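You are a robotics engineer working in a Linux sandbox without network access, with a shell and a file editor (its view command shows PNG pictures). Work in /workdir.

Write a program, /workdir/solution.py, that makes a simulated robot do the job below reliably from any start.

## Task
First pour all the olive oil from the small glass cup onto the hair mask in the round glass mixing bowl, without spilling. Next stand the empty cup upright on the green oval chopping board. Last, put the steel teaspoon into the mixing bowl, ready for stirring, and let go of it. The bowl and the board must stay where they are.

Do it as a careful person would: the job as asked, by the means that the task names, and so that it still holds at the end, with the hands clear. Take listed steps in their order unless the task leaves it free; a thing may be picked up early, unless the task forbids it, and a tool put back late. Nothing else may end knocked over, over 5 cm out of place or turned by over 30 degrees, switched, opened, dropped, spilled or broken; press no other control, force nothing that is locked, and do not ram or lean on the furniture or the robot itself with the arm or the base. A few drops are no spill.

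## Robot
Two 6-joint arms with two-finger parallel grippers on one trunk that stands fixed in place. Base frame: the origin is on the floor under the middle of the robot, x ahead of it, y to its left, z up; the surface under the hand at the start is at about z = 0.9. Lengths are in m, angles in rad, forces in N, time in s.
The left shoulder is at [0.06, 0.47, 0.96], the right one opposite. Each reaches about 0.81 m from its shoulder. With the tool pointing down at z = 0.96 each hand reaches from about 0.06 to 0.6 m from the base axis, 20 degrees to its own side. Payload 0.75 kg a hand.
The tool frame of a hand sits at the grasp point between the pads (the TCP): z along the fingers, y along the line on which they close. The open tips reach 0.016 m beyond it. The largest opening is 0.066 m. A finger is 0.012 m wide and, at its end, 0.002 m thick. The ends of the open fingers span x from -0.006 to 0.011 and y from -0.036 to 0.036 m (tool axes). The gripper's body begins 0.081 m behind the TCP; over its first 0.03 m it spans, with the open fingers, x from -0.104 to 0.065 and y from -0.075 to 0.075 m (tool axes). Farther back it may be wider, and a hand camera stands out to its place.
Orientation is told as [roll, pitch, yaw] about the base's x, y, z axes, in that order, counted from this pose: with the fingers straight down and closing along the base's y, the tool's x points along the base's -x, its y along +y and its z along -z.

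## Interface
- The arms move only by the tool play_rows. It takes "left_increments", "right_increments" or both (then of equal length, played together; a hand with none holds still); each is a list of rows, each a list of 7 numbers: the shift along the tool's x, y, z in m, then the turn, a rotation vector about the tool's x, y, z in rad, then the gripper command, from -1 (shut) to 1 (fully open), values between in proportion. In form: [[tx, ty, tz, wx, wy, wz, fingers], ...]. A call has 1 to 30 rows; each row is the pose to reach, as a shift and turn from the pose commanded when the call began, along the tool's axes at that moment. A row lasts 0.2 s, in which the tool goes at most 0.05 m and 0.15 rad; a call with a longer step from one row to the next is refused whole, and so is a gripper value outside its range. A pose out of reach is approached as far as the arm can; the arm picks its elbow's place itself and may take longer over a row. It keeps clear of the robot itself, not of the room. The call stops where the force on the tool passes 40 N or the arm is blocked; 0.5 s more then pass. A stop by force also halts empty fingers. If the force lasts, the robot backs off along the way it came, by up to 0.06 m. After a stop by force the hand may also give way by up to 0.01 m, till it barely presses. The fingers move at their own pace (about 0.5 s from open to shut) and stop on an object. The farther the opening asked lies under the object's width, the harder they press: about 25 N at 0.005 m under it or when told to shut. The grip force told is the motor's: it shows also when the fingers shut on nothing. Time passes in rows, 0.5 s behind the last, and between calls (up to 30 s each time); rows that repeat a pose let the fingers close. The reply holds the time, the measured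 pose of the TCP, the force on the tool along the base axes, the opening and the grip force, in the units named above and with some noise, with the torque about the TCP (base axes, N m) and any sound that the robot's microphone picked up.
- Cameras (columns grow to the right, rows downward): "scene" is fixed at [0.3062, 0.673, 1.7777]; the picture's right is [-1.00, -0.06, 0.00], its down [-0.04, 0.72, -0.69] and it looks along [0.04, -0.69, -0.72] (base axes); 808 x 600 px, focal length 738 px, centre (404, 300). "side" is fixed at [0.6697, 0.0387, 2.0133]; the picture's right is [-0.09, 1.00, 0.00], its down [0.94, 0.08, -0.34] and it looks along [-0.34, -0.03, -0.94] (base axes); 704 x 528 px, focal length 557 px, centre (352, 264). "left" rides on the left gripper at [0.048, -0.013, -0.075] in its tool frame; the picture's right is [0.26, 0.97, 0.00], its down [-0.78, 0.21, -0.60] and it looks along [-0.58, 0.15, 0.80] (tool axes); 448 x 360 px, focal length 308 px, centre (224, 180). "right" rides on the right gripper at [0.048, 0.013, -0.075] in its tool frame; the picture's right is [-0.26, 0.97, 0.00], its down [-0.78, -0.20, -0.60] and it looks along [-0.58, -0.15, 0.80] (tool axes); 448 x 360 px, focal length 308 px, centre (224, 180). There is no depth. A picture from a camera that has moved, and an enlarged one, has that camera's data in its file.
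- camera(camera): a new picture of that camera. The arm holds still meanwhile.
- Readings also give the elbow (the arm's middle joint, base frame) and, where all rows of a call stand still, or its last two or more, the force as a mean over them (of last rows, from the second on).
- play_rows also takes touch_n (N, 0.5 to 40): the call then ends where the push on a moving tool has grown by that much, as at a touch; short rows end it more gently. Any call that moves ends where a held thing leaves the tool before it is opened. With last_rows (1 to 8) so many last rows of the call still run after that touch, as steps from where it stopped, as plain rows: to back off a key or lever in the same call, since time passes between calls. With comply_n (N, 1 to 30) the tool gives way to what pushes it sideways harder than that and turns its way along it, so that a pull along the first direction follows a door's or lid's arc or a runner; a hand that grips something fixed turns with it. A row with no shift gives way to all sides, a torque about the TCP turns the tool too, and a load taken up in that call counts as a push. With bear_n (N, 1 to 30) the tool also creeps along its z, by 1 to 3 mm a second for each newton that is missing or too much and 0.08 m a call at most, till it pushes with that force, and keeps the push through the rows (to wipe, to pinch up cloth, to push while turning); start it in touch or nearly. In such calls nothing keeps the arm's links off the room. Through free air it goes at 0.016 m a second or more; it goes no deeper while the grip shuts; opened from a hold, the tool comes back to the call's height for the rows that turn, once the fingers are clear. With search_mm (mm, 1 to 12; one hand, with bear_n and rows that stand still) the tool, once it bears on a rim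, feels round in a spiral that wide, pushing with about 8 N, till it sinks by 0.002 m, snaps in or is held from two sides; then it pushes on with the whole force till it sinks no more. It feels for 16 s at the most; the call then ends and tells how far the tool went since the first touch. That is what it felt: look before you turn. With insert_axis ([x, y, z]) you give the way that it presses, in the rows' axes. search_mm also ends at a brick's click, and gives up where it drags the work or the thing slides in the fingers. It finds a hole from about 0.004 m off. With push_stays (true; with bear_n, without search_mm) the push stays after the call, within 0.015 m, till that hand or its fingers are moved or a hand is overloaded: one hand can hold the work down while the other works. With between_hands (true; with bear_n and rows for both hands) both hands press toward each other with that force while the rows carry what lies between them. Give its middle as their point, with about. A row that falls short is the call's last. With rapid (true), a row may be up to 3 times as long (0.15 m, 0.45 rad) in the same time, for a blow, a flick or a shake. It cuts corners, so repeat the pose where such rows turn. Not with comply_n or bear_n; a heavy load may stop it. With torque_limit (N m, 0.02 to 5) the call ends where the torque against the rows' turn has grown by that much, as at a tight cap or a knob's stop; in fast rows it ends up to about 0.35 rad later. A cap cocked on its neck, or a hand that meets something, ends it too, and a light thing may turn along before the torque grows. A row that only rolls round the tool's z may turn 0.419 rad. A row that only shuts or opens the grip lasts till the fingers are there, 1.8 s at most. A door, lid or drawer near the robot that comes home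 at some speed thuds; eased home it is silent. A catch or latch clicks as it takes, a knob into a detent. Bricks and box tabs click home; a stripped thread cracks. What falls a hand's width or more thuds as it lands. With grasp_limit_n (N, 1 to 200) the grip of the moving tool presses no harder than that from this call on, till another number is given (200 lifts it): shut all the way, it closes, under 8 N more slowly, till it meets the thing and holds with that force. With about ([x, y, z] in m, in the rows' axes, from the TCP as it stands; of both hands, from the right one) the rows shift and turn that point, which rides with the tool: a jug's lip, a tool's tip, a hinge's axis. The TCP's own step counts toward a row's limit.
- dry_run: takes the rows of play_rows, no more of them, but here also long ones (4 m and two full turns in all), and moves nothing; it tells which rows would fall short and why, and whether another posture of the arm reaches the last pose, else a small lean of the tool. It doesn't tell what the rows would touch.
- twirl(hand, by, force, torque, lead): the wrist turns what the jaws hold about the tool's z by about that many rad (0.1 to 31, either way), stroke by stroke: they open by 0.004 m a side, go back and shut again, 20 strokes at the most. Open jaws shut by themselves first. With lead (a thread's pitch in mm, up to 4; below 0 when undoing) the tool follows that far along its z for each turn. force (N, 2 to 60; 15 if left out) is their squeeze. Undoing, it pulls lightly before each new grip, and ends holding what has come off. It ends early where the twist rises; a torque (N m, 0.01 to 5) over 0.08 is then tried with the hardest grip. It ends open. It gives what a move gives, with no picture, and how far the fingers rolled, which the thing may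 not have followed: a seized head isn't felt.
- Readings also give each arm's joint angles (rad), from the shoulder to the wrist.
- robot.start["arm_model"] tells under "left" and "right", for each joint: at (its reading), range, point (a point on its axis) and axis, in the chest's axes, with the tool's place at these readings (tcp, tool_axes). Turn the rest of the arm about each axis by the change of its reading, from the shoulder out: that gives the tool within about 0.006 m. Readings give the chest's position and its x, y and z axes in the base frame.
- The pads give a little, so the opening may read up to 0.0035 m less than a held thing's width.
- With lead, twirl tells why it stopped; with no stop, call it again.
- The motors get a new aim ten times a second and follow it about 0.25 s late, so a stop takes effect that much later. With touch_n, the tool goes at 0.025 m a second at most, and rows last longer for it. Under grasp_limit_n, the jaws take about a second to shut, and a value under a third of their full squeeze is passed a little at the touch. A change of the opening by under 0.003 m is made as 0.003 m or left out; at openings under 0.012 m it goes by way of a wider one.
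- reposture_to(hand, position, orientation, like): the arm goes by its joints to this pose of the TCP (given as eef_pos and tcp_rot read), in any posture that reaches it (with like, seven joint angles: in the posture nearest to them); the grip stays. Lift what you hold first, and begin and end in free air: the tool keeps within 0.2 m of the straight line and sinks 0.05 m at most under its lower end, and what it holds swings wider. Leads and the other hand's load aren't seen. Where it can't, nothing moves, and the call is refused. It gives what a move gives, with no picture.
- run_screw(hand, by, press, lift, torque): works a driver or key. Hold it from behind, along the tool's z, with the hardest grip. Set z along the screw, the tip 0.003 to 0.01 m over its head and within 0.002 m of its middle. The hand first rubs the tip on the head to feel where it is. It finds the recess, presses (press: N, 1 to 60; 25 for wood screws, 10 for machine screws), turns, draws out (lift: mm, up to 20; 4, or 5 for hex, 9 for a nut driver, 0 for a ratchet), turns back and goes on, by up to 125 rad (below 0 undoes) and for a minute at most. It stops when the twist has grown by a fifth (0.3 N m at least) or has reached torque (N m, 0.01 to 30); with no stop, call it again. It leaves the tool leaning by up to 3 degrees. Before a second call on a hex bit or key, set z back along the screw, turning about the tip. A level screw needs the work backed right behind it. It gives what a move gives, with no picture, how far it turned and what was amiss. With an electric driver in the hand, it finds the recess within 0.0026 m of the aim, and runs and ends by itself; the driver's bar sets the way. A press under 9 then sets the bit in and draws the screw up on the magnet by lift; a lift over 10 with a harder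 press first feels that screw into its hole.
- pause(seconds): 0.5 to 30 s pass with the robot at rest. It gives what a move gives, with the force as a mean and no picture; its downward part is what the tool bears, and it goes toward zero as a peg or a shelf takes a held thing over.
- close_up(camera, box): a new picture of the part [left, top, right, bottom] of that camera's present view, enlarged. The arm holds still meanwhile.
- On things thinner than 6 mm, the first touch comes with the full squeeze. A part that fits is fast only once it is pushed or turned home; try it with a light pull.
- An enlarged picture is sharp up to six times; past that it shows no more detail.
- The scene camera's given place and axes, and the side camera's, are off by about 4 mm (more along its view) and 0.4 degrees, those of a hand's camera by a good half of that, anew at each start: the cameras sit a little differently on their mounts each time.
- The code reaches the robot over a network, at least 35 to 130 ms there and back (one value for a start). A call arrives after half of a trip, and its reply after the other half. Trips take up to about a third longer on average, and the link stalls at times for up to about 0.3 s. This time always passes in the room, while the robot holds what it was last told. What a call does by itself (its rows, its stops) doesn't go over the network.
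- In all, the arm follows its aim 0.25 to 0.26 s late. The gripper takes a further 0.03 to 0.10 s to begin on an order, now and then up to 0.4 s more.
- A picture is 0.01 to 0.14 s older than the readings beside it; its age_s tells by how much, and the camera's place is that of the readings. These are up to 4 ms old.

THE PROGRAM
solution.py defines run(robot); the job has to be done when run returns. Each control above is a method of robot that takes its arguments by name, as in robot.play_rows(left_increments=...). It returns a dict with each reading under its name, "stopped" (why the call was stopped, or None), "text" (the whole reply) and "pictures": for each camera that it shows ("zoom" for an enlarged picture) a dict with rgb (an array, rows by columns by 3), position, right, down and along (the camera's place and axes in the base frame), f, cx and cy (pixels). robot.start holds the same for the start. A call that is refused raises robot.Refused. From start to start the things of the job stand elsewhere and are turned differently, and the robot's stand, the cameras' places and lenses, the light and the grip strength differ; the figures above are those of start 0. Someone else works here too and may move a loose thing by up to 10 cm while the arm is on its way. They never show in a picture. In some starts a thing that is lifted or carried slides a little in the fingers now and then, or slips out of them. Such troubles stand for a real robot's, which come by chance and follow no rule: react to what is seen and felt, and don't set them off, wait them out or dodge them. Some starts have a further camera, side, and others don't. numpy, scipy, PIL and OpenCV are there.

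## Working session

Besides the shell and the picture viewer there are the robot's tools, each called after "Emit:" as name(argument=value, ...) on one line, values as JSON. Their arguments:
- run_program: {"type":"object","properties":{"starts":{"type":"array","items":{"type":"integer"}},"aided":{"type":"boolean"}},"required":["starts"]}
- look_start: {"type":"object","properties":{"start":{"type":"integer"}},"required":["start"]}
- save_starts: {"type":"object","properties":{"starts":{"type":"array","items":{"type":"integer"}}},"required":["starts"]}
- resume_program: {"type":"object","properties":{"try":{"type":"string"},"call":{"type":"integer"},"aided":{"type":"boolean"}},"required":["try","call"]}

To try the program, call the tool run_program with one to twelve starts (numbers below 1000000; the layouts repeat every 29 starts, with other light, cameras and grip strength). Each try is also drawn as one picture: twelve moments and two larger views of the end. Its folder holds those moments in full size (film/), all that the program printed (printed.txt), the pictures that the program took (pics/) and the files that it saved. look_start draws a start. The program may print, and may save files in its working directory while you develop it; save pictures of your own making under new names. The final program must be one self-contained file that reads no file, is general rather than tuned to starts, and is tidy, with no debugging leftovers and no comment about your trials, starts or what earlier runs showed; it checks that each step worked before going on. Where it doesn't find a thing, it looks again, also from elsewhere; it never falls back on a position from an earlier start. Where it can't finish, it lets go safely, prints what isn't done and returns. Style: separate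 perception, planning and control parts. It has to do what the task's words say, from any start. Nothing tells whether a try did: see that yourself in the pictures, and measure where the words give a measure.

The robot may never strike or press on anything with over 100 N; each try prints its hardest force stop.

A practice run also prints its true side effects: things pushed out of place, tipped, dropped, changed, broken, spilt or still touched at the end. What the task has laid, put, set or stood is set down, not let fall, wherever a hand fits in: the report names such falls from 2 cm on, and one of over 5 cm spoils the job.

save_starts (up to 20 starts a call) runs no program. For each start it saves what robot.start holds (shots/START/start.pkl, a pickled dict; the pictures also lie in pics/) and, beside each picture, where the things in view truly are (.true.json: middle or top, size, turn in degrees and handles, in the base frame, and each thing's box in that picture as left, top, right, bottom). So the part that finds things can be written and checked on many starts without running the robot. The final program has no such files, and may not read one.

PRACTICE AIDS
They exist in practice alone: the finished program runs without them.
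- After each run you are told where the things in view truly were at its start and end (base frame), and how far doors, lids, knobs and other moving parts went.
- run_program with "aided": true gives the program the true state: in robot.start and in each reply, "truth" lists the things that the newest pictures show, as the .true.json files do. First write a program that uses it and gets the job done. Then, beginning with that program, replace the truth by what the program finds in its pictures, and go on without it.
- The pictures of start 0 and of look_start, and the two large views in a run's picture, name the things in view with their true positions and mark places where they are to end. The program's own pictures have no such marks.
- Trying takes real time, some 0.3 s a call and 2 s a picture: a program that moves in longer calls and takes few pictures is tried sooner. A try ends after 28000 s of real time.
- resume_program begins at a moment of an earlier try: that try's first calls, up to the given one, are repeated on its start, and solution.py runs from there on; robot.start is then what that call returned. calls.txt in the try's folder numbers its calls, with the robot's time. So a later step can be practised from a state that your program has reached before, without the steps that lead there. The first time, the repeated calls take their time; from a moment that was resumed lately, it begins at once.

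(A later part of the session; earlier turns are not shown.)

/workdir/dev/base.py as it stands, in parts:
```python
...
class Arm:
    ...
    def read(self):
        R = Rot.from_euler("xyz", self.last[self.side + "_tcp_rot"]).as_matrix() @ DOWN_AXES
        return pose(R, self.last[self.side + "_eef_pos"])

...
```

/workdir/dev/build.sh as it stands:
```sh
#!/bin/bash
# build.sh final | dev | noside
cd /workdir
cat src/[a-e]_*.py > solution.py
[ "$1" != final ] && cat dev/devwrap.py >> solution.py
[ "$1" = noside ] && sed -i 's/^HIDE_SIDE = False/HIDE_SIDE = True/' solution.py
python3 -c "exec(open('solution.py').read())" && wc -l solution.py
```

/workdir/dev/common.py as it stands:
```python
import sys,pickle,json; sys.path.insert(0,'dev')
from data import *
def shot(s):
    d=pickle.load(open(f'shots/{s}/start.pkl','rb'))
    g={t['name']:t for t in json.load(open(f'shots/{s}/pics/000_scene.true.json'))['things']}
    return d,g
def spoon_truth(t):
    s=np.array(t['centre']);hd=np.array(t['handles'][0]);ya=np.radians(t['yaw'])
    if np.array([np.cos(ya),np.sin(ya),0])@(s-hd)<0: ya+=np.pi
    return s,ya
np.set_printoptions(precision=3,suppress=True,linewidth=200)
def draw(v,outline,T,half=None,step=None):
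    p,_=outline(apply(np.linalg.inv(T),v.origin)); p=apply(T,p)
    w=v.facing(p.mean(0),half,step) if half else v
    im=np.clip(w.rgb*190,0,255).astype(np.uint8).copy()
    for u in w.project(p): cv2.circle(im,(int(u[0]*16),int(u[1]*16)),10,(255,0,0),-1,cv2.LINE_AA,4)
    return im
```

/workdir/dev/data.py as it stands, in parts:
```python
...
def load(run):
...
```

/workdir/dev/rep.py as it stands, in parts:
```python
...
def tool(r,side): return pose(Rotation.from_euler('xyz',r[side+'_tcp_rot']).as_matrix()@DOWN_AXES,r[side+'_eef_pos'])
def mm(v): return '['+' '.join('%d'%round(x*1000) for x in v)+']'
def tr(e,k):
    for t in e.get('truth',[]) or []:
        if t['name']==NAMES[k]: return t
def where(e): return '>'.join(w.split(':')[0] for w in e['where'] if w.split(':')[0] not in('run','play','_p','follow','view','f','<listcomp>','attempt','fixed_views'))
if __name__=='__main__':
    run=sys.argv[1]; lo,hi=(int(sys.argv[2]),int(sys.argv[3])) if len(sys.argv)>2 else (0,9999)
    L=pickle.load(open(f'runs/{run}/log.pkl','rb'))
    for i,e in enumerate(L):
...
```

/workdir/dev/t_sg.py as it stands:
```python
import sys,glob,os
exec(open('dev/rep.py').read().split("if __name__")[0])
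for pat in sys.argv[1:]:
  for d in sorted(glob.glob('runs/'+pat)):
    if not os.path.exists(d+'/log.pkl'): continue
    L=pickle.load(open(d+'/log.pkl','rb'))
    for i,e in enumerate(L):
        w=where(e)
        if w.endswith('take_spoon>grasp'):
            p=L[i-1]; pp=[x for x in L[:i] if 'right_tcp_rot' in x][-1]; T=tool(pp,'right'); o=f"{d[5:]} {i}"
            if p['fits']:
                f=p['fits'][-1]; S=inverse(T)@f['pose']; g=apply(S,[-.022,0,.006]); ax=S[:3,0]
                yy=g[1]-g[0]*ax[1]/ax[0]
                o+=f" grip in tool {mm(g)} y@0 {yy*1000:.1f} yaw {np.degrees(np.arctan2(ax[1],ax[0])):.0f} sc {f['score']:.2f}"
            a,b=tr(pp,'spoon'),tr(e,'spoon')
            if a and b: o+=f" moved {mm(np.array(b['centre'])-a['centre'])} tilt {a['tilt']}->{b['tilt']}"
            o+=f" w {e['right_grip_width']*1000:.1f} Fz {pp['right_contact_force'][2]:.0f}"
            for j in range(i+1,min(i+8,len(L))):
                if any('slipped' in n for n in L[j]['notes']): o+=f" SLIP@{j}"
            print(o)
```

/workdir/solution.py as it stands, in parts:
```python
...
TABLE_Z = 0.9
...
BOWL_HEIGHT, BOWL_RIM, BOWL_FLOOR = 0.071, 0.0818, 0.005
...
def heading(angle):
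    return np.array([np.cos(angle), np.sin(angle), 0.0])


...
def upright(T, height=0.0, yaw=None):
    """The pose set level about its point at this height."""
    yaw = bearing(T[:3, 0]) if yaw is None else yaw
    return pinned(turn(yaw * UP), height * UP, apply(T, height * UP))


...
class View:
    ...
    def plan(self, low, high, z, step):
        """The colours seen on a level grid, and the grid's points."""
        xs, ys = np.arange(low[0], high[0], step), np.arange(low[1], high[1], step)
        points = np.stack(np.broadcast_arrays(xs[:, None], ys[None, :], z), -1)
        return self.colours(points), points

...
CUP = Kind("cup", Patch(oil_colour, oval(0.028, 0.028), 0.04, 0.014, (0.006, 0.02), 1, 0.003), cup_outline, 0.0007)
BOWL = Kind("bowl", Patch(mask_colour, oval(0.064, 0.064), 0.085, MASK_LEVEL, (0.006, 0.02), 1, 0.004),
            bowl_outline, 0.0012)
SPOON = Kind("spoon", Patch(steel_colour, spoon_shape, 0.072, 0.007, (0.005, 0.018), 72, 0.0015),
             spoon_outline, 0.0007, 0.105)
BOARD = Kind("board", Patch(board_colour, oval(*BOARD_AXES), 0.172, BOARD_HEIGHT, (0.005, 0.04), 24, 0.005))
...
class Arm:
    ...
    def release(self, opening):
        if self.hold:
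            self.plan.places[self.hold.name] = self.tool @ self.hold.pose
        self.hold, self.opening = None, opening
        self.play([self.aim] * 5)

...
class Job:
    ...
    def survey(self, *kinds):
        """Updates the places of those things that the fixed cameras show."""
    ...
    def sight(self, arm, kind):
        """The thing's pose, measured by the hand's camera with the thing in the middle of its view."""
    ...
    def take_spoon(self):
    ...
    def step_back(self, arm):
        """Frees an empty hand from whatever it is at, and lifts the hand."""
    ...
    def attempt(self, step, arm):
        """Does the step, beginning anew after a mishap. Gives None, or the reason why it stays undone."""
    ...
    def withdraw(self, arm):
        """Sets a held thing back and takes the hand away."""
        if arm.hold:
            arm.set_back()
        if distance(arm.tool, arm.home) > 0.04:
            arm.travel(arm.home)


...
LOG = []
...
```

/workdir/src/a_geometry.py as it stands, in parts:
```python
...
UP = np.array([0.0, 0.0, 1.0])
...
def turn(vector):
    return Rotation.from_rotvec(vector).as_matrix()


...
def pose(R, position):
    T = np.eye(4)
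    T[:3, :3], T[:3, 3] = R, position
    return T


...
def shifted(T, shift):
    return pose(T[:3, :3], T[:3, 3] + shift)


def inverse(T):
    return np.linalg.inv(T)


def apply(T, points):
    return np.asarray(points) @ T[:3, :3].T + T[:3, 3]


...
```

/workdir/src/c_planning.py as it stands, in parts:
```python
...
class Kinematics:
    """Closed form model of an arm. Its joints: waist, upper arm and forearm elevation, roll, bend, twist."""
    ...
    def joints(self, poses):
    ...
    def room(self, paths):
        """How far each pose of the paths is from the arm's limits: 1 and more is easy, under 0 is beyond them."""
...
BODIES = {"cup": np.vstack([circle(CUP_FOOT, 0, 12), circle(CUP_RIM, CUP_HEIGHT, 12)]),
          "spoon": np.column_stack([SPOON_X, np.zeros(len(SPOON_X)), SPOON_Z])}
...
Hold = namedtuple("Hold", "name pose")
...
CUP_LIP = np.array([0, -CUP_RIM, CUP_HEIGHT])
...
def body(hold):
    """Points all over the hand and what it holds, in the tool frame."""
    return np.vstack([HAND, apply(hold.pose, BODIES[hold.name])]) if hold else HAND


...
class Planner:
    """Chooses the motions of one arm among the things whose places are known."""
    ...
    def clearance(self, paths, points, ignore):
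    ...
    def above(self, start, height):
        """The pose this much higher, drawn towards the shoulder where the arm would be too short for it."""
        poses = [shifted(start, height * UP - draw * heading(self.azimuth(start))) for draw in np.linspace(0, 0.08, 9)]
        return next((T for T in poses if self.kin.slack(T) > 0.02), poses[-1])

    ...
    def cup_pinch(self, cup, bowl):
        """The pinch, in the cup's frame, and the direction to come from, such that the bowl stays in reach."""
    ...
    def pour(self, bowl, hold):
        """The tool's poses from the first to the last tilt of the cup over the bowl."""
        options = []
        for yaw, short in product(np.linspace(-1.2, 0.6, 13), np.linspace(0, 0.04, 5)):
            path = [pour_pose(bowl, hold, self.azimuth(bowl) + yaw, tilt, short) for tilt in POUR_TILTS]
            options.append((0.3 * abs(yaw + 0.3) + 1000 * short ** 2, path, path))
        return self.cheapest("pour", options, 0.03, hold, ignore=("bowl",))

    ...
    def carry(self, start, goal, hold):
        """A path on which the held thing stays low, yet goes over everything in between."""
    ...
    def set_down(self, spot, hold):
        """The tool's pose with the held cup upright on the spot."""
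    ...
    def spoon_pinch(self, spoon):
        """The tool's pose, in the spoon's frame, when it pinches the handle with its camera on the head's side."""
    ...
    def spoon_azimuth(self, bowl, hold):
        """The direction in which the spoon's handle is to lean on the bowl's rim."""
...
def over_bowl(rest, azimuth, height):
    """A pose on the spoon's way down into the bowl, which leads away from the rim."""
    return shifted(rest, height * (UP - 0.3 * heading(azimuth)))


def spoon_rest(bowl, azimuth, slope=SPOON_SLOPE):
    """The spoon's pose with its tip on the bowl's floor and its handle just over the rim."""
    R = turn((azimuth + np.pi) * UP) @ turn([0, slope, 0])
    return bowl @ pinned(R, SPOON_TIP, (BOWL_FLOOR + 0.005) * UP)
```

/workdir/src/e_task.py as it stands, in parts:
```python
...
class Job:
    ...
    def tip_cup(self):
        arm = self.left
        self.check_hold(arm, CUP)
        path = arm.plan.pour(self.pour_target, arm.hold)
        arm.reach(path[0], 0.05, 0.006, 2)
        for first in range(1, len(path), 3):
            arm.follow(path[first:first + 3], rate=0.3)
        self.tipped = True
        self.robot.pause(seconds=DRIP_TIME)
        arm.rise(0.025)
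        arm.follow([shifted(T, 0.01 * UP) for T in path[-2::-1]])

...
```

```bash
cd /workdir && cat > dev/t_plan.py <<'EOF'
for f in 'a_geometry c_planning'.split(): exec(open(f'src/{f}.py').read())
exec(open('dev/common.py').read())
import time
def info(P,c,hold):
    c=np.array(c); low=[apply(T@hold.pose,BODIES[hold.name])[:,2].min()-.9 for T in c]
    q=P.kin.joints(c)
    return f"room {P.kin.room(c).min():.1f} clr {P.clearance(c,body(hold),(hold.name,'counter')).min()*1000:.0f} low {min(low)*1000:.0f}/{np.median(low)*1000:.0f}/{max(low)*1000:.0f} dq {np.abs(np.diff(q,axis=0)).max():.2f}"
for s in range(29):
    d,g=shot(s)
    P=lambda n,yaw=0:pose(turn(yaw*UP),[*g[n]['centre'][:2],.9])
    sp,ya=spoon_truth(g['teaspoon'])
    places=dict(cup=P('small glass cup'),bowl=P('glass mixing bowl'),board=P('oval chopping board'),spoon=P('teaspoon',ya)); places['jug']=shifted(places['board'],[.213,-.455,0])
    K={a:Kinematics(d['arm_model'][a],np.array(d['chest position'])) for a in('left','right')}
    L,R=Planner(K['left'],places),Planner(K['right'],places)
    t=time.time(); out=f'{s}'
    try:
        pinch,az=L.cup_pinch(places['cup'],places['bowl']); G=pose(turn(az*UP),places['cup'][:3,3])@pinch; hold=Hold('cup',inverse(pinch))
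        path=L.pour(places['bowl'],hold); r=L.kin.room(np.array(path)); C=path[0]@hold.pose
        out+=f" pour {r.min():.1f}@{r.argmin()} lip {np.linalg.norm((apply(C,CUP_LIP)-places['bowl'][:3,3])[:2])*1000:.0f}"
        out+=" | "+info(L,L.carry(L.above(G,.04),path[0],hold),hold)
        T=L.set_down(places['board'],hold); out+=" | "+info(L,L.carry(path[0],shifted(T,.06*UP),hold),hold)
        places['cup']=places['board']
        sp=R.spoon_pinch(places['spoon']); G=places['spoon']@sp; hs=Hold('spoon',inverse(sp))
        a=R.spoon_azimuth(places['bowl'],hs); T=over_bowl(spoon_rest(places['bowl'],a)@inverse(hs.pose),a,.09)
        out+=" | "+info(R,R.carry(R.above(G,.04),T,hs),hs)
        R.carry(T,shifted(G,.04*UP),hs); R.carry(shifted(G,.04*UP),shifted(G,.04*UP),hs)
    except Trouble as e: out+=' !!'+str(e)
    print(out,'%.1fs'%(time.time()-t))
EOF
python3 dev/t_plan.py
```

```text
0 pour 0.9@3 lip 13 | room 1.0 clr 29 low 88/105/105 dq 0.02 | room 1.1 clr 33 low 60/60/105 dq 0.06 | room 1.6 clr 30 low 41/79/105 dq 0.22 0.8s
1 pour 1.0@3 lip 13 | room 1.0 clr 29 low 69/105/105 dq 0.02 | room 1.1 clr 31 low 60/60/105 dq 0.06 | room 1.6 clr 30 low 41/85/105 dq 0.08 0.8s
2 pour 1.2@0 lip 8 | room 1.2 clr 30 low 40/100/105 dq 0.02 | room 1.4 clr 30 low 60/60/105 dq 0.05 | room 1.5 clr 30 low 41/94/105 dq 0.09 0.7s
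3 pour 1.0@3 lip 13 | room 1.0 clr 29 low 79/105/105 dq 0.02 | room 1.1 clr 31 low 60/60/105 dq 0.06 | room 1.6 clr 30 low 82/97/105 dq 0.08 0.8s
4 pour 1.3@0 lip 8 | room 1.3 clr 30 low 86/105/105 dq 0.02 | room 1.5 clr 31 low 60/60/105 dq 0.05 | room 0.8 clr 29 low 41/79/105 dq 0.16 0.7s
5 pour 0.7@3 lip 22 | room 0.7 clr 27 low 43/105/105 dq 0.03 | room 0.8 clr 33 low 60/60/105 dq 0.06 | room 1.6 clr 30 low 74/99/107 dq 0.08 0.8s
6 pour 1.3@0 lip 8 | room 1.3 clr 30 low 91/105/105 dq 0.02 | room 1.5 clr 31 low 60/60/105 dq 0.05 | room 1.0 clr 30 low 69/98/105 dq 0.08 0.8s
7 pour 1.3@0 lip 8 | room 1.3 clr 30 low 81/105/105 dq 0.03 | room 1.5 clr 31 low 60/60/105 dq 0.05 | room 1.4 clr 30 low 41/84/104 dq 0.11 0.8s
8 pour 0.7@3 lip 31 | room 0.7 clr 25 low 63/98/105 dq 0.09 | room 0.8 clr 31 low 60/60/105 dq 0.05 | room 1.2 clr 30 low 41/91/105 dq 0.08 0.7s
9 pour 1.1@3 lip 13 | room 1.1 clr 29 low 83/105/105 dq 0.02 | room 1.2 clr 30 low 60/60/105 dq 0.05 | room 1.6 clr 30 low 40/65/104 dq 0.07 0.8s
10 pour 0.7@3 lip 41 | room 0.7 clr 25 low 60/100/105 dq 0.08 | room 0.8 clr 32 low 60/60/105 dq 0.05 | room 1.7 clr 30 low 85/101/106 dq 0.15 0.7s
11 pour 1.2@0 lip 8 | room 1.2 clr 30 low 57/105/105 dq 0.02 | room 1.3 clr 30 low 60/60/105 dq 0.05 | room 1.6 clr 30 low 41/87/105 dq 0.12 0.8s
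12 pour 1.2@0 lip 8 | room 1.1 clr 30 low 40/100/105 dq 0.02 | room 1.3 clr 30 low 60/60/105 dq 0.04 | room 1.3 clr 30 low 57/96/105 dq 0.16 0.7s
13 pour 1.2@0 lip 8 | room 1.2 clr 30 low 82/105/105 dq 0.02 | room 1.4 clr 31 low 60/60/105 dq 0.04 | room 1.2 clr 30 low 41/78/105 dq 0.09 0.8s
14 pour 1.3@0 lip 8 | room 1.3 clr 30 low 50/105/105 dq 0.03 | room 1.4 clr 30 low 60/60/105 dq 0.05 | room 0.6 clr 30 low 44/73/103 dq 0.12 0.7s
15 pour 0.7@3 lip 41 | room 0.7 clr 25 low 40/95/105 dq 0.08 | room 0.8 clr 32 low 60/60/105 dq 0.05 | room 1.7 clr 30 low 41/72/105 dq 0.08 0.8s
16 pour 1.3@0 lip 8 | room 1.3 clr 30 low 61/105/105 dq 0.03 | room 1.5 clr 31 low 60/60/105 dq 0.05 | room 1.3 clr 24 low 65/98/107 dq 0.08 0.7s
17 pour 1.0@0 lip 8 | room 1.0 clr 30 low 40/100/105 dq 0.03 | room 1.2 clr 30 low 60/60/105 dq 0.05 | room 1.5 clr 30 low 41/94/105 dq 0.08 0.8s
18 pour 0.9@3 lip 13 | room 1.0 clr 29 low 40/100/105 dq 0.03 | room 1.0 clr 30 low 60/60/105 dq 0.06 | room 1.8 clr 30 low 41/95/105 dq 0.06 0.7s
19 pour 1.4@0 lip 8 | room 1.4 clr 30 low 40/100/105 dq 0.04 | room 1.5 clr 30 low 60/60/105 dq 0.06 | room 1.5 clr 30 low 41/94/105 dq 0.14 0.8s
20 pour 1.3@0 lip 8 | room 1.3 clr 30 low 55/105/105 dq 0.03 | room 1.4 clr 31 low 60/60/105 dq 0.05 | room 1.2 clr 30 low 41/83/105 dq 0.11 0.7s
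21 pour 1.0@0 lip 8 | room 1.0 clr 30 low 74/105/105 dq 0.02 | room 1.2 clr 31 low 60/60/105 dq 0.04 | room 1.5 clr 30 low 45/98/107 dq 0.09 0.8s
22 pour 0.9@0 lip 8 | room 0.9 clr 30 low 85/105/105 dq 0.02 | room 1.1 clr 31 low 60/60/105 dq 0.05 | room 0.9 clr 30 low 90/100/105 dq 0.08 0.7s
23 pour 1.7@0 lip 8 | room 1.4 clr 30 low 56/105/105 dq 0.02 | room 1.8 clr 31 low 60/60/105 dq 0.04 | room 1.7 clr 30 low 37/52/106 dq 0.11 0.8s
24 pour 1.3@0 lip 8 | room 1.3 clr 30 low 44/103/105 dq 0.03 | room 1.4 clr 30 low 60/60/105 dq 0.05 | room 1.6 clr 31 low 41/94/105 dq 0.08 0.7s
25 pour 0.9@3 lip 13 | room 0.9 clr 29 low 42/103/105 dq 0.02 | room 1.0 clr 30 low 60/60/105 dq 0.06 | room 1.0 clr 27 low 41/89/106 dq 0.23 0.8s
26 pour 1.0@3 lip 13 | room 1.0 clr 29 low 63/105/105 dq 0.02 | room 1.1 clr 31 low 60/60/105 dq 0.06 | room 1.6 clr 31 low 41/94/105 dq 0.08 0.7s
27 pour 0.8@3 lip 22 | room 0.8 clr 27 low 40/80/105 dq 0.03 | room 1.0 clr 31 low 60/60/105 dq 0.06 | room 1.8 clr 30 low 41/97/106 dq 0.10 0.7s
28 pour 1.3@0 lip 8 | room 1.3 clr 30 low 58/105/105 dq 0.02 | room 1.5 clr 31 low 60/60/105 dq 0.05 | room 1.1 clr 30 low 63/97/105 dq 0.08 0.7s
```

```bash
cd /workdir && sed -i 's/arm.follow(\[shifted(T, 0.01 \* UP) for T in path\[-2::-1\]\])/arm.follow([shifted(T, 0.02 * UP) for T in path[-2::-1]])/' src/e_task.py && dev/build.sh dev
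```

```text
1112 solution.py
```

Emit:
run_program(starts=[23,25,28,5,0,44], aided=true)

```text
start 23: the program ran to its end; ended at 171 s after 108 calls; force stops 0; side effects: none; picture: runs/018_start23/film.png
truly, at the start (base frame, m): small glass cup middle [0.511, 0.069, 0.925], turned 2.0 degrees; glass mixing bowl middle [0.344, 0.006, 0.936], turned -11.0 degrees; green chopping board top [0.485, 0.29, 0.905], turned 0.0 degrees; teaspoon middle [0.45, -0.312, 0.907], turned 94.0 degrees; probe thermometer middle [0.525, -0.59, 0.907], turned -90.0 degrees; oval chopping board middle [0.47, 0.288, 0.902], turned 0.0 degrees; piece of avocado middle [0.571, 0.566, 0.917], turned -150.0 degrees; inner ring knob middle [0.621, -0.394, 0.958], turned to 0.0 degrees (shut 0.0, open 150.0); piece of avocado middle [0.565, 0.613, 0.915], turned -70.0 degrees; side plate middle [0.6, 0.59, 0.91], turned -90.0 degrees; piece of avocado middle [0.605, 0.595, 0.917], turned -15.0 degrees; piece of avocado middle [0.622, 0.555, 0.917], turned 60.0 degrees; outer ring knob middle [0.591, -0.692, 0.958], turned to 0.0 degrees (shut 0.0, open 150.0); piece of avocado middle [0.614, 0.633, 0.919], turned 140.0 degrees; piece of avocado middle [0.646, 0.585, 0.917], turned -80.0 degrees
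truly, at the end (base frame, m): small glass cup middle [0.476, 0.276, 0.93], turned 1.0 degrees; glass mixing bowl middle [0.344, 0.006, 0.936], turned -11.0 degrees; green chopping board top [0.485, 0.29, 0.905], turned 0.0 degrees; teaspoon middle [0.358, 0.038, 0.946], turned -117.0 degrees; probe thermometer middle [0.525, -0.59, 0.907], turned -90.0 degrees; oval chopping board middle [0.47, 0.288, 0.902], turned 0.0 degrees; piece of avocado middle [0.571, 0.566, 0.917], turned -150.0 degrees; inner ring knob middle [0.621, -0.394, 0.958], turned to 0.0 degrees (shut 0.0, open 150.0); piece of avocado middle [0.565, 0.613, 0.915], turned -70.0 degrees; side plate middle [0.6, 0.59, 0.91], turned -90.0 degrees; piece of avocado middle [0.605, 0.595, 0.917], turned -15.0 degrees; piece of avocado middle [0.622, 0.555, 0.917], turned 60.0 degrees; outer ring knob middle [0.591, -0.692, 0.958], turned to 0.0 degrees (shut 0.0, open 150.0); piece of avocado middle [0.614, 0.633, 0.919], turned 140.0 degrees; piece of avocado middle [0.646, 0.585, 0.917], turned -80.0 degrees
truly, parts that move: inner ring knob turns from 0 (shut) to 150 (open) degrees: 0 at the start, 0 to 0 on the way, 0 at the end; outer ring knob turns from 0 (shut) to 150 (open) degrees: 0 at the start, 0 to 0 on the way, 0 at the end; blender speed dial turns from 0 (shut) to 100 (open) degrees: 0 at the start, 0 to 0 on the way, 0 at the end; blender drive coupling turns from 0 (shut) to 360 (open) degrees: -0 at the start, -0 to -0 on the way, -0 at the end
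Done: the oil is poured, the cup stands on the board, the teaspoon is in the bowl.

start 25: the program ran to its end; ended at 197 s after 128 calls; force stops 0; side effects: none; picture: runs/018_start25/film.png
truly, at the start (base frame, m): small glass cup middle [0.515, 0.108, 0.925], turned 5.0 degrees; glass mixing bowl middle [0.45, -0.068, 0.936], turned 168.0 degrees; green chopping board top [0.535, 0.29, 0.905], turned 0.0 degrees; teaspoon middle [0.56, -0.285, 0.907], turned -91.0 degrees; probe thermometer middle [0.575, -0.59, 0.907], turned -90.0 degrees; oval chopping board middle [0.52, 0.288, 0.902], turned 0.0 degrees; piece of avocado middle [0.621, 0.566, 0.917], turned -150.0 degrees; piece of avocado middle [0.615, 0.613, 0.915], turned -70.0 degrees; inner ring knob middle [0.671, -0.394, 0.958], turned to 0.0 degrees (shut 0.0, open 150.0); side plate middle [0.65, 0.59, 0.91], turned -90.0 degrees; piece of avocado middle [0.655, 0.595, 0.917], turned -15.0 degrees; piece of avocado middle [0.672, 0.555, 0.917], turned 60.0 degrees
truly, at the end (base frame, m): small glass cup middle [0.515, 0.278, 0.93], turned 9.0 degrees; glass mixing bowl middle [0.45, -0.068, 0.936], turned 168.0 degrees; green chopping board top [0.535, 0.29, 0.905], turned 0.0 degrees; teaspoon middle [0.49, -0.052, 0.949], turned -167.0 degrees; probe thermometer middle [0.575, -0.59, 0.907], turned -90.0 degrees; oval chopping board middle [0.52, 0.288, 0.902], turned 0.0 degrees; piece of avocado middle [0.621, 0.566, 0.917], turned -150.0 degrees; piece of avocado middle [0.615, 0.613, 0.915], turned -70.0 degrees; inner ring knob middle [0.671, -0.394, 0.958], turned to 0.0 degrees (shut 0.0, open 150.0); side plate middle [0.65, 0.59, 0.91], turned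 -90.0 degrees; piece of avocado middle [0.655, 0.595, 0.917], turned -15.0 degrees; piece of avocado middle [0.672, 0.555, 0.917], turned 60.0 degrees
truly, parts that move: inner ring knob turns from 0 (shut) to 150 (open) degrees: 0 at the start, 0 to 0 on the way, 0 at the end; blender speed dial turns from 0 (shut) to 100 (open) degrees: 0 at the start, 0 to 0 on the way, 0 at the end
trouble at 90 the spoon slipped out of the fingers
Done: the oil is poured, the cup stands on the board, the teaspoon is in the bowl.

start 28: the program ran to its end; ended at 168 s after 106 calls; force stops 0; side effects: none; picture: runs/018_start28/film.png
truly, at the start (base frame, m): small glass cup middle [0.525, 0.165, 0.925], turned -105.0 degrees; glass mixing bowl middle [0.47, 0.0, 0.936], turned -90.0 degrees; green chopping board top [0.485, 0.34, 0.905], turned 0.0 degrees; teaspoon middle [0.359, -0.174, 0.907], turned -98.0 degrees; oval chopping board middle [0.47, 0.338, 0.902], turned 0.0 degrees; probe thermometer middle [0.525, -0.54, 0.907], turned -90.0 degrees; outer ring knob middle [0.591, -0.642, 0.958], turned to 0.0 degrees (shut 0.0, open 150.0); piece of avocado middle [0.571, 0.616, 0.917], turned -150.0 degrees; inner ring knob middle [0.621, -0.344, 0.958], turned to 0.0 degrees (shut 0.0, open 150.0); piece of avocado middle [0.565, 0.663, 0.915], turned -70.0 degrees; piece of avocado middle [0.622, 0.605, 0.917], turned 60.0 degrees; side plate middle [0.6, 0.64, 0.91], turned -90.0 degrees; piece of avocado middle [0.605, 0.645, 0.917], turned -15.0 degrees
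truly, at the end (base frame, m): small glass cup middle [0.473, 0.346, 0.93], turned -100.0 degrees; glass mixing bowl middle [0.47, 0.0, 0.936], turned -90.0 degrees; green chopping board top [0.485, 0.34, 0.905], turned 0.0 degrees; teaspoon middle [0.485, 0.041, 0.948], turned -133.0 degrees; probe thermometer middle [0.525, -0.54, 0.907], turned -90.0 degrees; oval chopping board middle [0.47, 0.338, 0.902], turned 0.0 degrees; outer ring knob middle [0.591, -0.642, 0.958], turned to 0.0 degrees (shut 0.0, open 150.0); piece of avocado middle [0.571, 0.616, 0.917], turned -150.0 degrees; inner ring knob middle [0.621, -0.344, 0.958], turned to 0.0 degrees (shut 0.0, open 150.0); piece of avocado middle [0.565, 0.663, 0.915], turned -70.0 degrees; piece of avocado middle [0.622, 0.605, 0.917], turned 60.0 degrees; side plate middle [0.6, 0.64, 0.91], turned -90.0 degrees; piece of avocado middle [0.605, 0.645, 0.917], turned -15.0 degrees
truly, parts that move: outer ring knob turns from 0 (shut) to 150 (open) degrees: 0 at the start, 0 to 0 on the way, 0 at the end; inner ring knob turns from 0 (shut) to 150 (open) degrees: 0 at the start, 0 to 0 on the way, 0 at the end; blender speed dial turns from 0 (shut) to 100 (open) degrees: 0 at the start, 0 to 0 on the way, 0 at the end
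Done: the oil is poured, the cup stands on the board, the teaspoon is in the bowl.

start 5: the program ran to its end; ended at 164 s after 110 calls; force stops 0; side effects: none; picture: runs/018_start5/film.png
truly, at the start (base frame, m): small glass cup middle [0.43, 0.095, 0.925], turned 104.0 degrees; glass mixing bowl middle [0.446, -0.093, 0.936], turned 86.0 degrees; green chopping board top [0.485, 0.29, 0.905], turned 0.0 degrees; teaspoon middle [0.393, -0.262, 0.907], turned -144.0 degrees; probe thermometer middle [0.525, -0.59, 0.907], turned -90.0 degrees; oval chopping board middle [0.47, 0.288, 0.902], turned 0.0 degrees; piece of avocado middle [0.571, 0.566, 0.917], turned -150.0 degrees; inner ring knob middle [0.621, -0.394, 0.958], turned to 0.0 degrees (shut 0.0, open 150.0); piece of avocado middle [0.565, 0.613, 0.915], turned -70.0 degrees; side plate middle [0.6, 0.59, 0.91], turned -90.0 degrees; piece of avocado middle [0.605, 0.595, 0.917], turned -15.0 degrees; piece of avocado middle [0.622, 0.555, 0.917], turned 60.0 degrees; outer ring knob middle [0.591, -0.692, 0.958], turned to 0.0 degrees (shut 0.0, open 150.0); piece of avocado middle [0.614, 0.633, 0.919], turned 140.0 degrees; piece of avocado middle [0.646, 0.585, 0.917], turned -80.0 degrees
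truly, at the end (base frame, m): small glass cup middle [0.467, 0.284, 0.93], turned 129.0 degrees; glass mixing bowl middle [0.446, -0.093, 0.936], turned 86.0 degrees; green chopping board top [0.485, 0.29, 0.905], turned 0.0 degrees; teaspoon middle [0.464, -0.062, 0.946], turned -144.0 degrees; probe thermometer middle [0.525, -0.59, 0.907], turned -90.0 degrees; oval chopping board middle [0.47, 0.288, 0.902], turned 0.0 degrees; piece of avocado middle [0.571, 0.566, 0.917], turned -150.0 degrees; inner ring knob middle [0.621, -0.394, 0.958], turned to 0.0 degrees (shut 0.0, open 150.0); piece of avocado middle [0.565, 0.613, 0.915], turned -70.0 degrees; piece of avocado middle [0.605, 0.595, 0.917], turned -15.0 degrees; side plate middle [0.6, 0.59, 0.91], turned -90.0 degrees; piece of avocado middle [0.622, 0.555, 0.917], turned 60.0 degrees; outer ring knob middle [0.591, -0.692, 0.958], turned to 0.0 degrees (shut 0.0, open 150.0); piece of avocado middle [0.614, 0.633, 0.919], turned 140.0 degrees; piece of avocado middle [0.646, 0.585, 0.917], turned -80.0 degrees
truly, parts that move: inner ring knob turns from 0 (shut) to 150 (open) degrees: 0 at the start, 0 to 0 on the way, 0 at the end; outer ring knob turns from 0 (shut) to 150 (open) degrees: 0 at the start, 0 to 0 on the way, 0 at the end
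Done: the oil is poured, the cup stands on the board, the teaspoon is in the bowl.

start 0: the program ran to its end; ended at 235 s after 140 calls; force stops 0; side effects: none; picture: runs/018_start0/film.png
truly, at the start (base frame, m): small glass cup middle [0.392, 0.056, 0.925], turned -1.0 degrees; glass mixing bowl middle [0.424, -0.084, 0.936], turned 3.0 degrees; green chopping board top [0.485, 0.24, 0.905], turned 0.0 degrees; teaspoon middle [0.443, -0.383, 0.907], turned -7.0 degrees; probe thermometer middle [0.525, -0.64, 0.907], turned -90.0 degrees; piece of avocado middle [0.571, 0.516, 0.917], turned -150.0 degrees; piece of avocado middle [0.565, 0.563, 0.915], turned -70.0 degrees; inner ring knob middle [0.621, -0.444, 0.958], turned to 0.0 degrees (shut 0.0, open 150.0); oval chopping board middle [0.47, 0.238, 0.902], turned 0.0 degrees; piece of avocado middle [0.605, 0.545, 0.917], turned -15.0 degrees; side plate middle [0.6, 0.54, 0.91], turned -90.0 degrees; piece of avocado middle [0.622, 0.505, 0.917], turned 60.0 degrees; piece of avocado middle [0.614, 0.583, 0.919], turned 140.0 degrees; piece of avocado middle [0.646, 0.535, 0.917], turned -80.0 degrees; outer ring knob middle [0.591, -0.742, 0.958], turned to 0.0 degrees (shut 0.0, open 150.0); slice of banana middle [0.585, 0.713, 0.915], turned -11.0 degrees
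truly, at the end (base frame, m): small glass cup middle [0.488, 0.223, 0.93], turned 34.0 degrees; glass mixing bowl middle [0.424, -0.084, 0.936], turned 3.0 degrees; green chopping board top [0.485, 0.24, 0.905], turned 0.0 degrees; teaspoon middle [0.44, -0.043, 0.948], turned -130.0 degrees; probe thermometer middle [0.525, -0.64, 0.907], turned -90.0 degrees; piece of avocado middle [0.571, 0.516, 0.917], turned -150.0 degrees; piece of avocado middle [0.565, 0.563, 0.915], turned -70.0 degrees; inner ring knob middle [0.621, -0.444, 0.958], turned to 0.0 degrees (shut 0.0, open 150.0); oval chopping board middle [0.47, 0.238, 0.902], turned 0.0 degrees; piece of avocado middle [0.605, 0.545, 0.917], turned -15.0 degrees; side plate middle [0.6, 0.54, 0.91], turned -90.0 degrees; piece of avocado middle [0.622, 0.505, 0.917], turned 60.0 degrees; piece of avocado middle [0.614, 0.583, 0.919], turned 140.0 degrees; piece of avocado middle [0.646, 0.535, 0.917], turned -80.0 degrees; outer ring knob middle [0.591, -0.742, 0.958], turned to 0.0 degrees (shut 0.0, open 150.0)
truly, parts that move: inner ring knob turns from 0 (shut) to 150 (open) degrees: 0 at the start, 0 to 0 on the way, 0 at the end; outer ring knob turns from 0 (shut) to 150 (open) degrees: 0 at the start, 0 to 0 on the way, 0 at the end
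trouble at 71 the spoon is not where it was expected
trouble at 97 the spoon slipped out of the fingers
Done: the oil is poured, the cup stands on the board, the teaspoon is in the bowl.

start 44: the program ran to its end; ended at 158 s after 100 calls; force stops 0; side effects: none; picture: runs/018_start44/film.png
truly, at the start (base frame, m): small glass cup middle [0.528, 0.06, 0.925], turned 153.0 degrees; glass mixing bowl middle [0.47, -0.1, 0.936], turned -90.0 degrees; green chopping board top [0.485, 0.24, 0.905], turned 0.0 degrees; teaspoon middle [0.379, -0.392, 0.907], turned 151.0 degrees; probe thermometer middle [0.525, -0.64, 0.907], turned -90.0 degrees; piece of avocado middle [0.571, 0.516, 0.917], turned -150.0 degrees; piece of avocado middle [0.565, 0.563, 0.915], turned -70.0 degrees; inner ring knob middle [0.621, -0.444, 0.958], turned to 0.0 degrees (shut 0.0, open 150.0); oval chopping board middle [0.47, 0.238, 0.902], turned 0.0 degrees; piece of avocado middle [0.605, 0.545, 0.917], turned -15.0 degrees; side plate middle [0.6, 0.54, 0.91], turned -90.0 degrees; piece of avocado middle [0.622, 0.505, 0.917], turned 60.0 degrees; piece of avocado middle [0.614, 0.583, 0.919], turned 140.0 degrees; piece of avocado middle [0.646, 0.535, 0.917], turned -80.0 degrees; slice of banana middle [0.554, 0.734, 0.915], turned 63.0 degrees; slice of banana middle [0.585, 0.713, 0.915], turned -11.0 degrees
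truly, at the end (base frame, m): small glass cup middle [0.459, 0.238, 0.93], turned 145.0 degrees; glass mixing bowl middle [0.47, -0.1, 0.936], turned -90.0 degrees; green chopping board top [0.485, 0.24, 0.905], turned 0.0 degrees; teaspoon middle [0.515, -0.094, 0.949], turned -159.0 degrees; probe thermometer middle [0.525, -0.64, 0.907], turned -90.0 degrees; piece of avocado middle [0.571, 0.516, 0.917], turned -150.0 degrees; piece of avocado middle [0.565, 0.563, 0.915], turned -70.0 degrees; inner ring knob middle [0.621, -0.444, 0.958], turned to 0.0 degrees (shut 0.0, open 150.0); oval chopping board middle [0.47, 0.238, 0.902], turned 0.0 degrees; piece of avocado middle [0.605, 0.545, 0.917], turned -15.0 degrees; side plate middle [0.6, 0.54, 0.91], turned -90.0 degrees; piece of avocado middle [0.622, 0.505, 0.917], turned 60.0 degrees; piece of avocado middle [0.646, 0.535, 0.917], turned -80.0 degrees
truly, parts that move: inner ring knob turns from 0 (shut) to 150 (open) degrees: 0 at the start, 0 to 0 on the way, 0 at the end; blender speed dial turns from 0 (shut) to 100 (open) degrees: 0 at the start, 0 to 0 on the way, 0 at the end; blender drive coupling turns from 0 (shut) to 360 (open) degrees: -0 at the start, -0 to -0 on the way, -0 at the end
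Done: the oil is poured, the cup stands on the board, the teaspoon is in the bowl.
```

```bash
cd /workdir && ls runs | tail -8 && python3 dev/t_sg.py '018_*' | cut -c1-200 && python3 dev/rep.py 018_start25 14 50 | cut -c1-190
```

```text
016_start23
017_start5
018_start0
018_start23
018_start25
018_start28
018_start44
018_start5
018_start0 96 moved [0 1 0] tilt 13->12 w 5.5 Fz 8 SLIP@97
018_start0 123 moved [0 2 0] tilt 5->3 w 5.5 Fz 9
018_start23 90 moved [-5 0 0] tilt 0->5 w 5.3 Fz 13
018_start25 89 moved [0 -1 0] tilt 0->11 w 5.6 Fz 1 SLIP@90
018_start25 112 moved [1 0 0] tilt 13->12 w 5.6 Fz 4
018_start28 90 moved [-1 0 0] tilt 0->0 w 5.7 Fz 10
018_start44 83 moved [-2 -4 0] tilt 0->1 w 6.1 Fz 11
018_start5 92 moved [-2 3 0] tilt 0->7 w 5.4 Fz 5
14 pour_oil>take_cup>reach  t19 [543 130 941] lag[-1 -1 7] w36.0 Fz0 | [515 108 925] tilt 0 z[900 951]
15 pour_oil>take_cup>reach  t20 [542 131 940] lag[2 -2 15] w36.0 Fz-4 | [515 108 925] tilt 0 z[900 951]
16 pour_oil>take_cup>reach  t21 [544 129 946] lag[2 0 16] w36.0 Fz-4 | [515 108 925] tilt 0 z[900 951]
17 pour_oil>take_cup>grasp  t23 [545 128 947] lag[1 0 15] w6.5 Fz0 | [517 107 926] tilt 1 z[900 952]
18 pour_oil>take_cup>rise>reach  t24 [545 129 972] lag[1 0 31] w6.5 Fz-11 | [517 107 950] tilt 0 z[925 976]
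19 pour_oil>take_cup>rise>reach  t25 [545 128 987] lag[1 0 31] w6.5 Fz-7 | [518 107 965] tilt 1 z[940 991]
20 pour_oil>take_cup>check_hold left {cup 0.28 0.36 [521 104 994] d[2 -1 2] r[-1 -2  1]}
21 pour_oil>bring_cup_over_bowl>carry  t29 [486 -24 1065] lag[2 -1 7] w6.5 Fz-10 | [459 -39 1041] tilt 2 z[1014 1068]
22 oil>bring_cup_over_bowl>bowl_shift scene
23 oil>bring_cup_over_bowl>bowl_shift side {bowl 0.14 1.00 [447 -75 970] d[0 0 0] r[0 0 1]} {bowl 0.14 1.00 [447 -75 970] d[-1 4 0] r[0 0 2]} {bowl 0.14 1.00 [446 -74 970] d[0 1 -1] r[0 0 0]
24 pour_oil>tip_cup>check_hold left {cup 0.27 0.39 [460 -46 1070] d[0 -1 -1] r[ 0 -1  2]}
25 pour_oil>tip_cup>reach  t33 [486 -27 1042] lag[4 0 7] w6.5 Fz-9 | [457 -40 1019] tilt 5 z[990 1049]
26 pour_oil>tip_cup  t35 [494 -26 1039] lag[-3 0 24] w6.5 Fz6 | [469 -35 1009] tilt 15 z[971 1047]
27 pour_oil>tip_cup  t37 [482 -32 1056] lag[-2 3 34] w6.5 Fz7 | [465 -36 1021] tilt 30 z[971 1070]
28 pour_oil>tip_cup  t39 [474 -37 1075] lag[-2 5 30] w6.5 Fz4 | [465 -37 1036] tilt 45 z[979 1092]
29 pour_oil>tip_cup  t41 [462 -43 1082] lag[-2 5 21] w6.5 Fz2 | [462 -38 1042] tilt 60 z[982 1102]
30 pour_oil>tip_cup  t43 [447 -49 1085] lag[-1 0 3] w6.2 Fz4 | [455 -38 1047] tilt 74 z[988 1106]
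31 pour_oil>tip_cup  t45 [434 -64 1069] lag[-1 0 4] w6.2 Fz4 | [448 -48 1036] tilt 89 z[981 1091]
32 pour_oil>tip_cup  t46 [416 -75 1081] lag[0 0 8] w6.2 Fz-1 | [438 -54 1055] tilt 105 z[996 1114]
33 pour_oil>tip_cup  t48 [409 -82 1102] lag[-2 0 10] w6.2 Fz-0 | [433 -60 1081] tilt 114 z[1021 1140]
34 pour_oil>tip_cup 
35 pour_oil>tip_cup>rise>reach  t54 [409 -85 1116] lag[-2 4 21] w6.2 Fz-4 | [433 -62 1094] tilt 115 z[1034 1154]
36 pour_oil>tip_cup>rise>reach  t55 [409 -86 1115] lag[-2 8 33] w6.2 Fz-2 | [433 -63 1093] tilt 114 z[1033 1153]
37 pour_oil>tip_cup 
38 pour_oil>tip_cup  t62 [486 -18 1088] lag[0 0 7] w6.2 Fz-5 | [457 -32 1066] tilt 3 z[1038 1094]
39 pour_oil>survey scene
40 pour_oil>survey side
41 our_oil>bring_cup_over_board>carry  t68 [546 302 1000] lag[-3 1 17] w5.9 Fz-3 | [516 281 981] tilt 3 z[953 1008]
42 our_oil>bring_cup_over_board>reach  t70 [542 305 992] lag[-2 -2 15] w5.9 Fz-1 | [512 283 972] tilt 3 z[944 999]
43 pour_oil>check_hold left {cup 0.26 0.35 [516 281 998] d[-1 1 0] r[-3 -2  0]} oil 0.00
44 and_cup>bring_cup_over_board>reach  t70 [542 303 993] lag[1 -3 12] w5.9 Fz-7 | [512 282 972] tilt 4 z[943 1001]
45 stand_cup>touch_down  t72 [543 303 989] lag[-1 -2 1] w5.9 Fz5 | [514 282 968] tilt 3 z[939 996]
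46 stand_cup>touch_down  t73 [544 302 988] lag[-1 -2 -2] w5.9 Fz5 | [515 281 967] tilt 3 z[939 995]
47 stand_cup>touch_down  t74 [544 302 985] lag[-1 -2 -3] w5.9 Fz4 | [515 281 964] tilt 3 z[936 992]
48 stand_cup>touch_down  t75 [544 302 982] lag[-1 -2 -3] w5.9 Fz6 | [515 281 960] tilt 3 z[933 988]
49 stand_cup>touch_down  t76 [544 301 977] lag[-2 -1 -2] w5.9 Fz6 | [515 280 956] tilt 3 z[928 984]
50 stand_cup>touch_down  t77 [542 301 974] lag[0 -1 -2] w5.9 Fz5 | [513 280 953] tilt 3 z[925 981]
```

View /workdir/runs/018_start25/film.png

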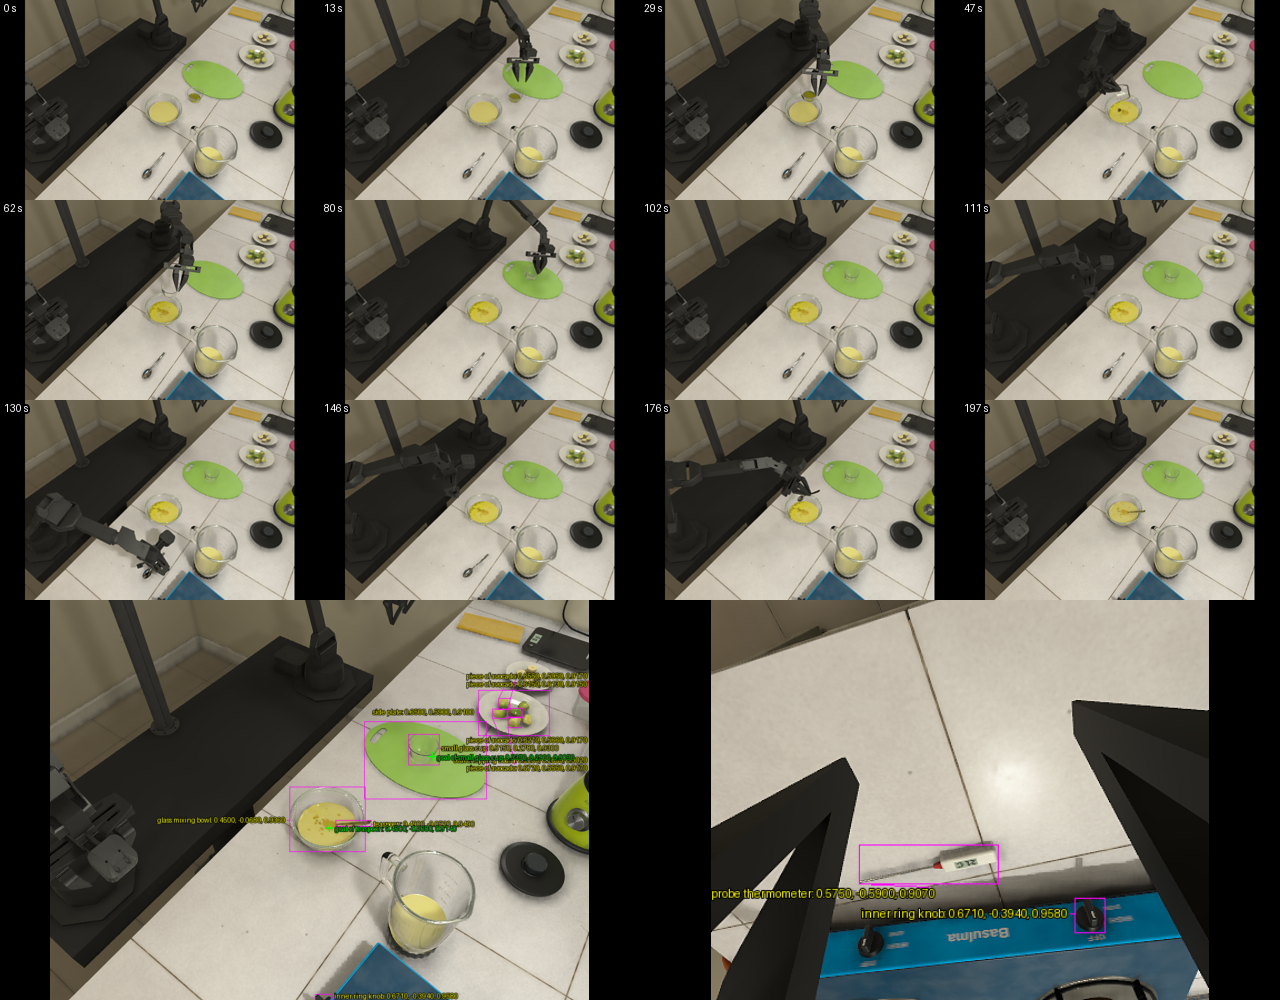

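```bash
cd /workdir && cat > dev/x_drop.py <<'EOF'

def _run(robot):
    job = Job(robot); arm = job.right
    job.survey(BOWL, BOARD, CUP, SPOON)
    rnd = np.random.default_rng(int(abs(job.places["bowl"][1, 3]) * 1e5))
    bowl = upright(job.sight(arm, BOWL), BOWL_HEIGHT, 0)
    def pick():
        job.survey(SPOON); job.take_spoon()
    for k in range(9):
        n = len(LOG)
        why = job.attempt(pick, arm)
        if why:
            print("FAILED", k, why); break
        for _ in range(20):
            a = rnd.uniform(-2.3, -1.4)
            p = bowl[:3, 3] + rnd.uniform(0.125, 0.24) * heading(a)
            if p[0] < 0.34 or p[0] > 0.5: continue
            T = pose(turn(rnd.uniform(-np.pi, np.pi) * UP) @ turn([0, rnd.uniform(0, 0.5), 0]), [p[0], p[1], 0.9 + rnd.uniform(0.05, 0.12)]) @ inverse(arm.hold.pose)
            if arm.plan.kin.room(T[None])[0] < 0.8 or arm.plan.clearance(T[None], body(arm.hold), ("spoon",))[0] < 0.02: continue
            try:
                arm.carry(T); arm.release(0.012)
                arm.plan.places["spoon"] = pose(np.eye(3), [*arm.tool[:2, 3], TABLE_Z])
            except Trouble as t:
                if arm.hold: continue
            break
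        job.step_back(arm)
    job.attempt(lambda: job.withdraw(arm), arm)
EOF
cat > dev/t_drop.py <<'EOF'
import sys,glob,os
exec(open('dev/rep.py').read().split("if __name__")[0])
for pat in sys.argv[1:]:
  for d in sorted(glob.glob('runs/'+pat)):
    L=pickle.load(open(d+'/log.pkl','rb')); print(d); b=tr(L[0],'bowl')['centre']; last=None
    for i,e in enumerate(L):
        w=where(e); t=tr(e,'spoon')
        if w.endswith('take_spoon>grasp'):
            j=next((k for k in range(i+1,len(L)) if not where(L[k]).endswith('rise>reach')),i+1)-1; u=tr(L[j],'spoon')
            print(f"  {i} r{np.linalg.norm(np.subtract(last['centre'],b)[:2])*1000:.0f} tilt {last['tilt']}->{t and t['tilt']}->{u and u['tilt']} moved {t and mm(np.subtract(t['centre'],last['centre'])[:2])} w {e['right_grip_width']*1000:.1f}->{L[j]['right_grip_width']*1000:.1f}")
        if t: last=t
        for n in e['notes']: print('     !',i,n[:70],'|',w[-30:],last and (mm(last['centre']),last['tilt'],'r%.0f'%(np.linalg.norm(np.subtract(last['centre'],b)[:2])*1000)))
EOF
dev/build.sh dev && cat dev/x_drop.py >> solution.py
```

```text
1112 solution.py
```

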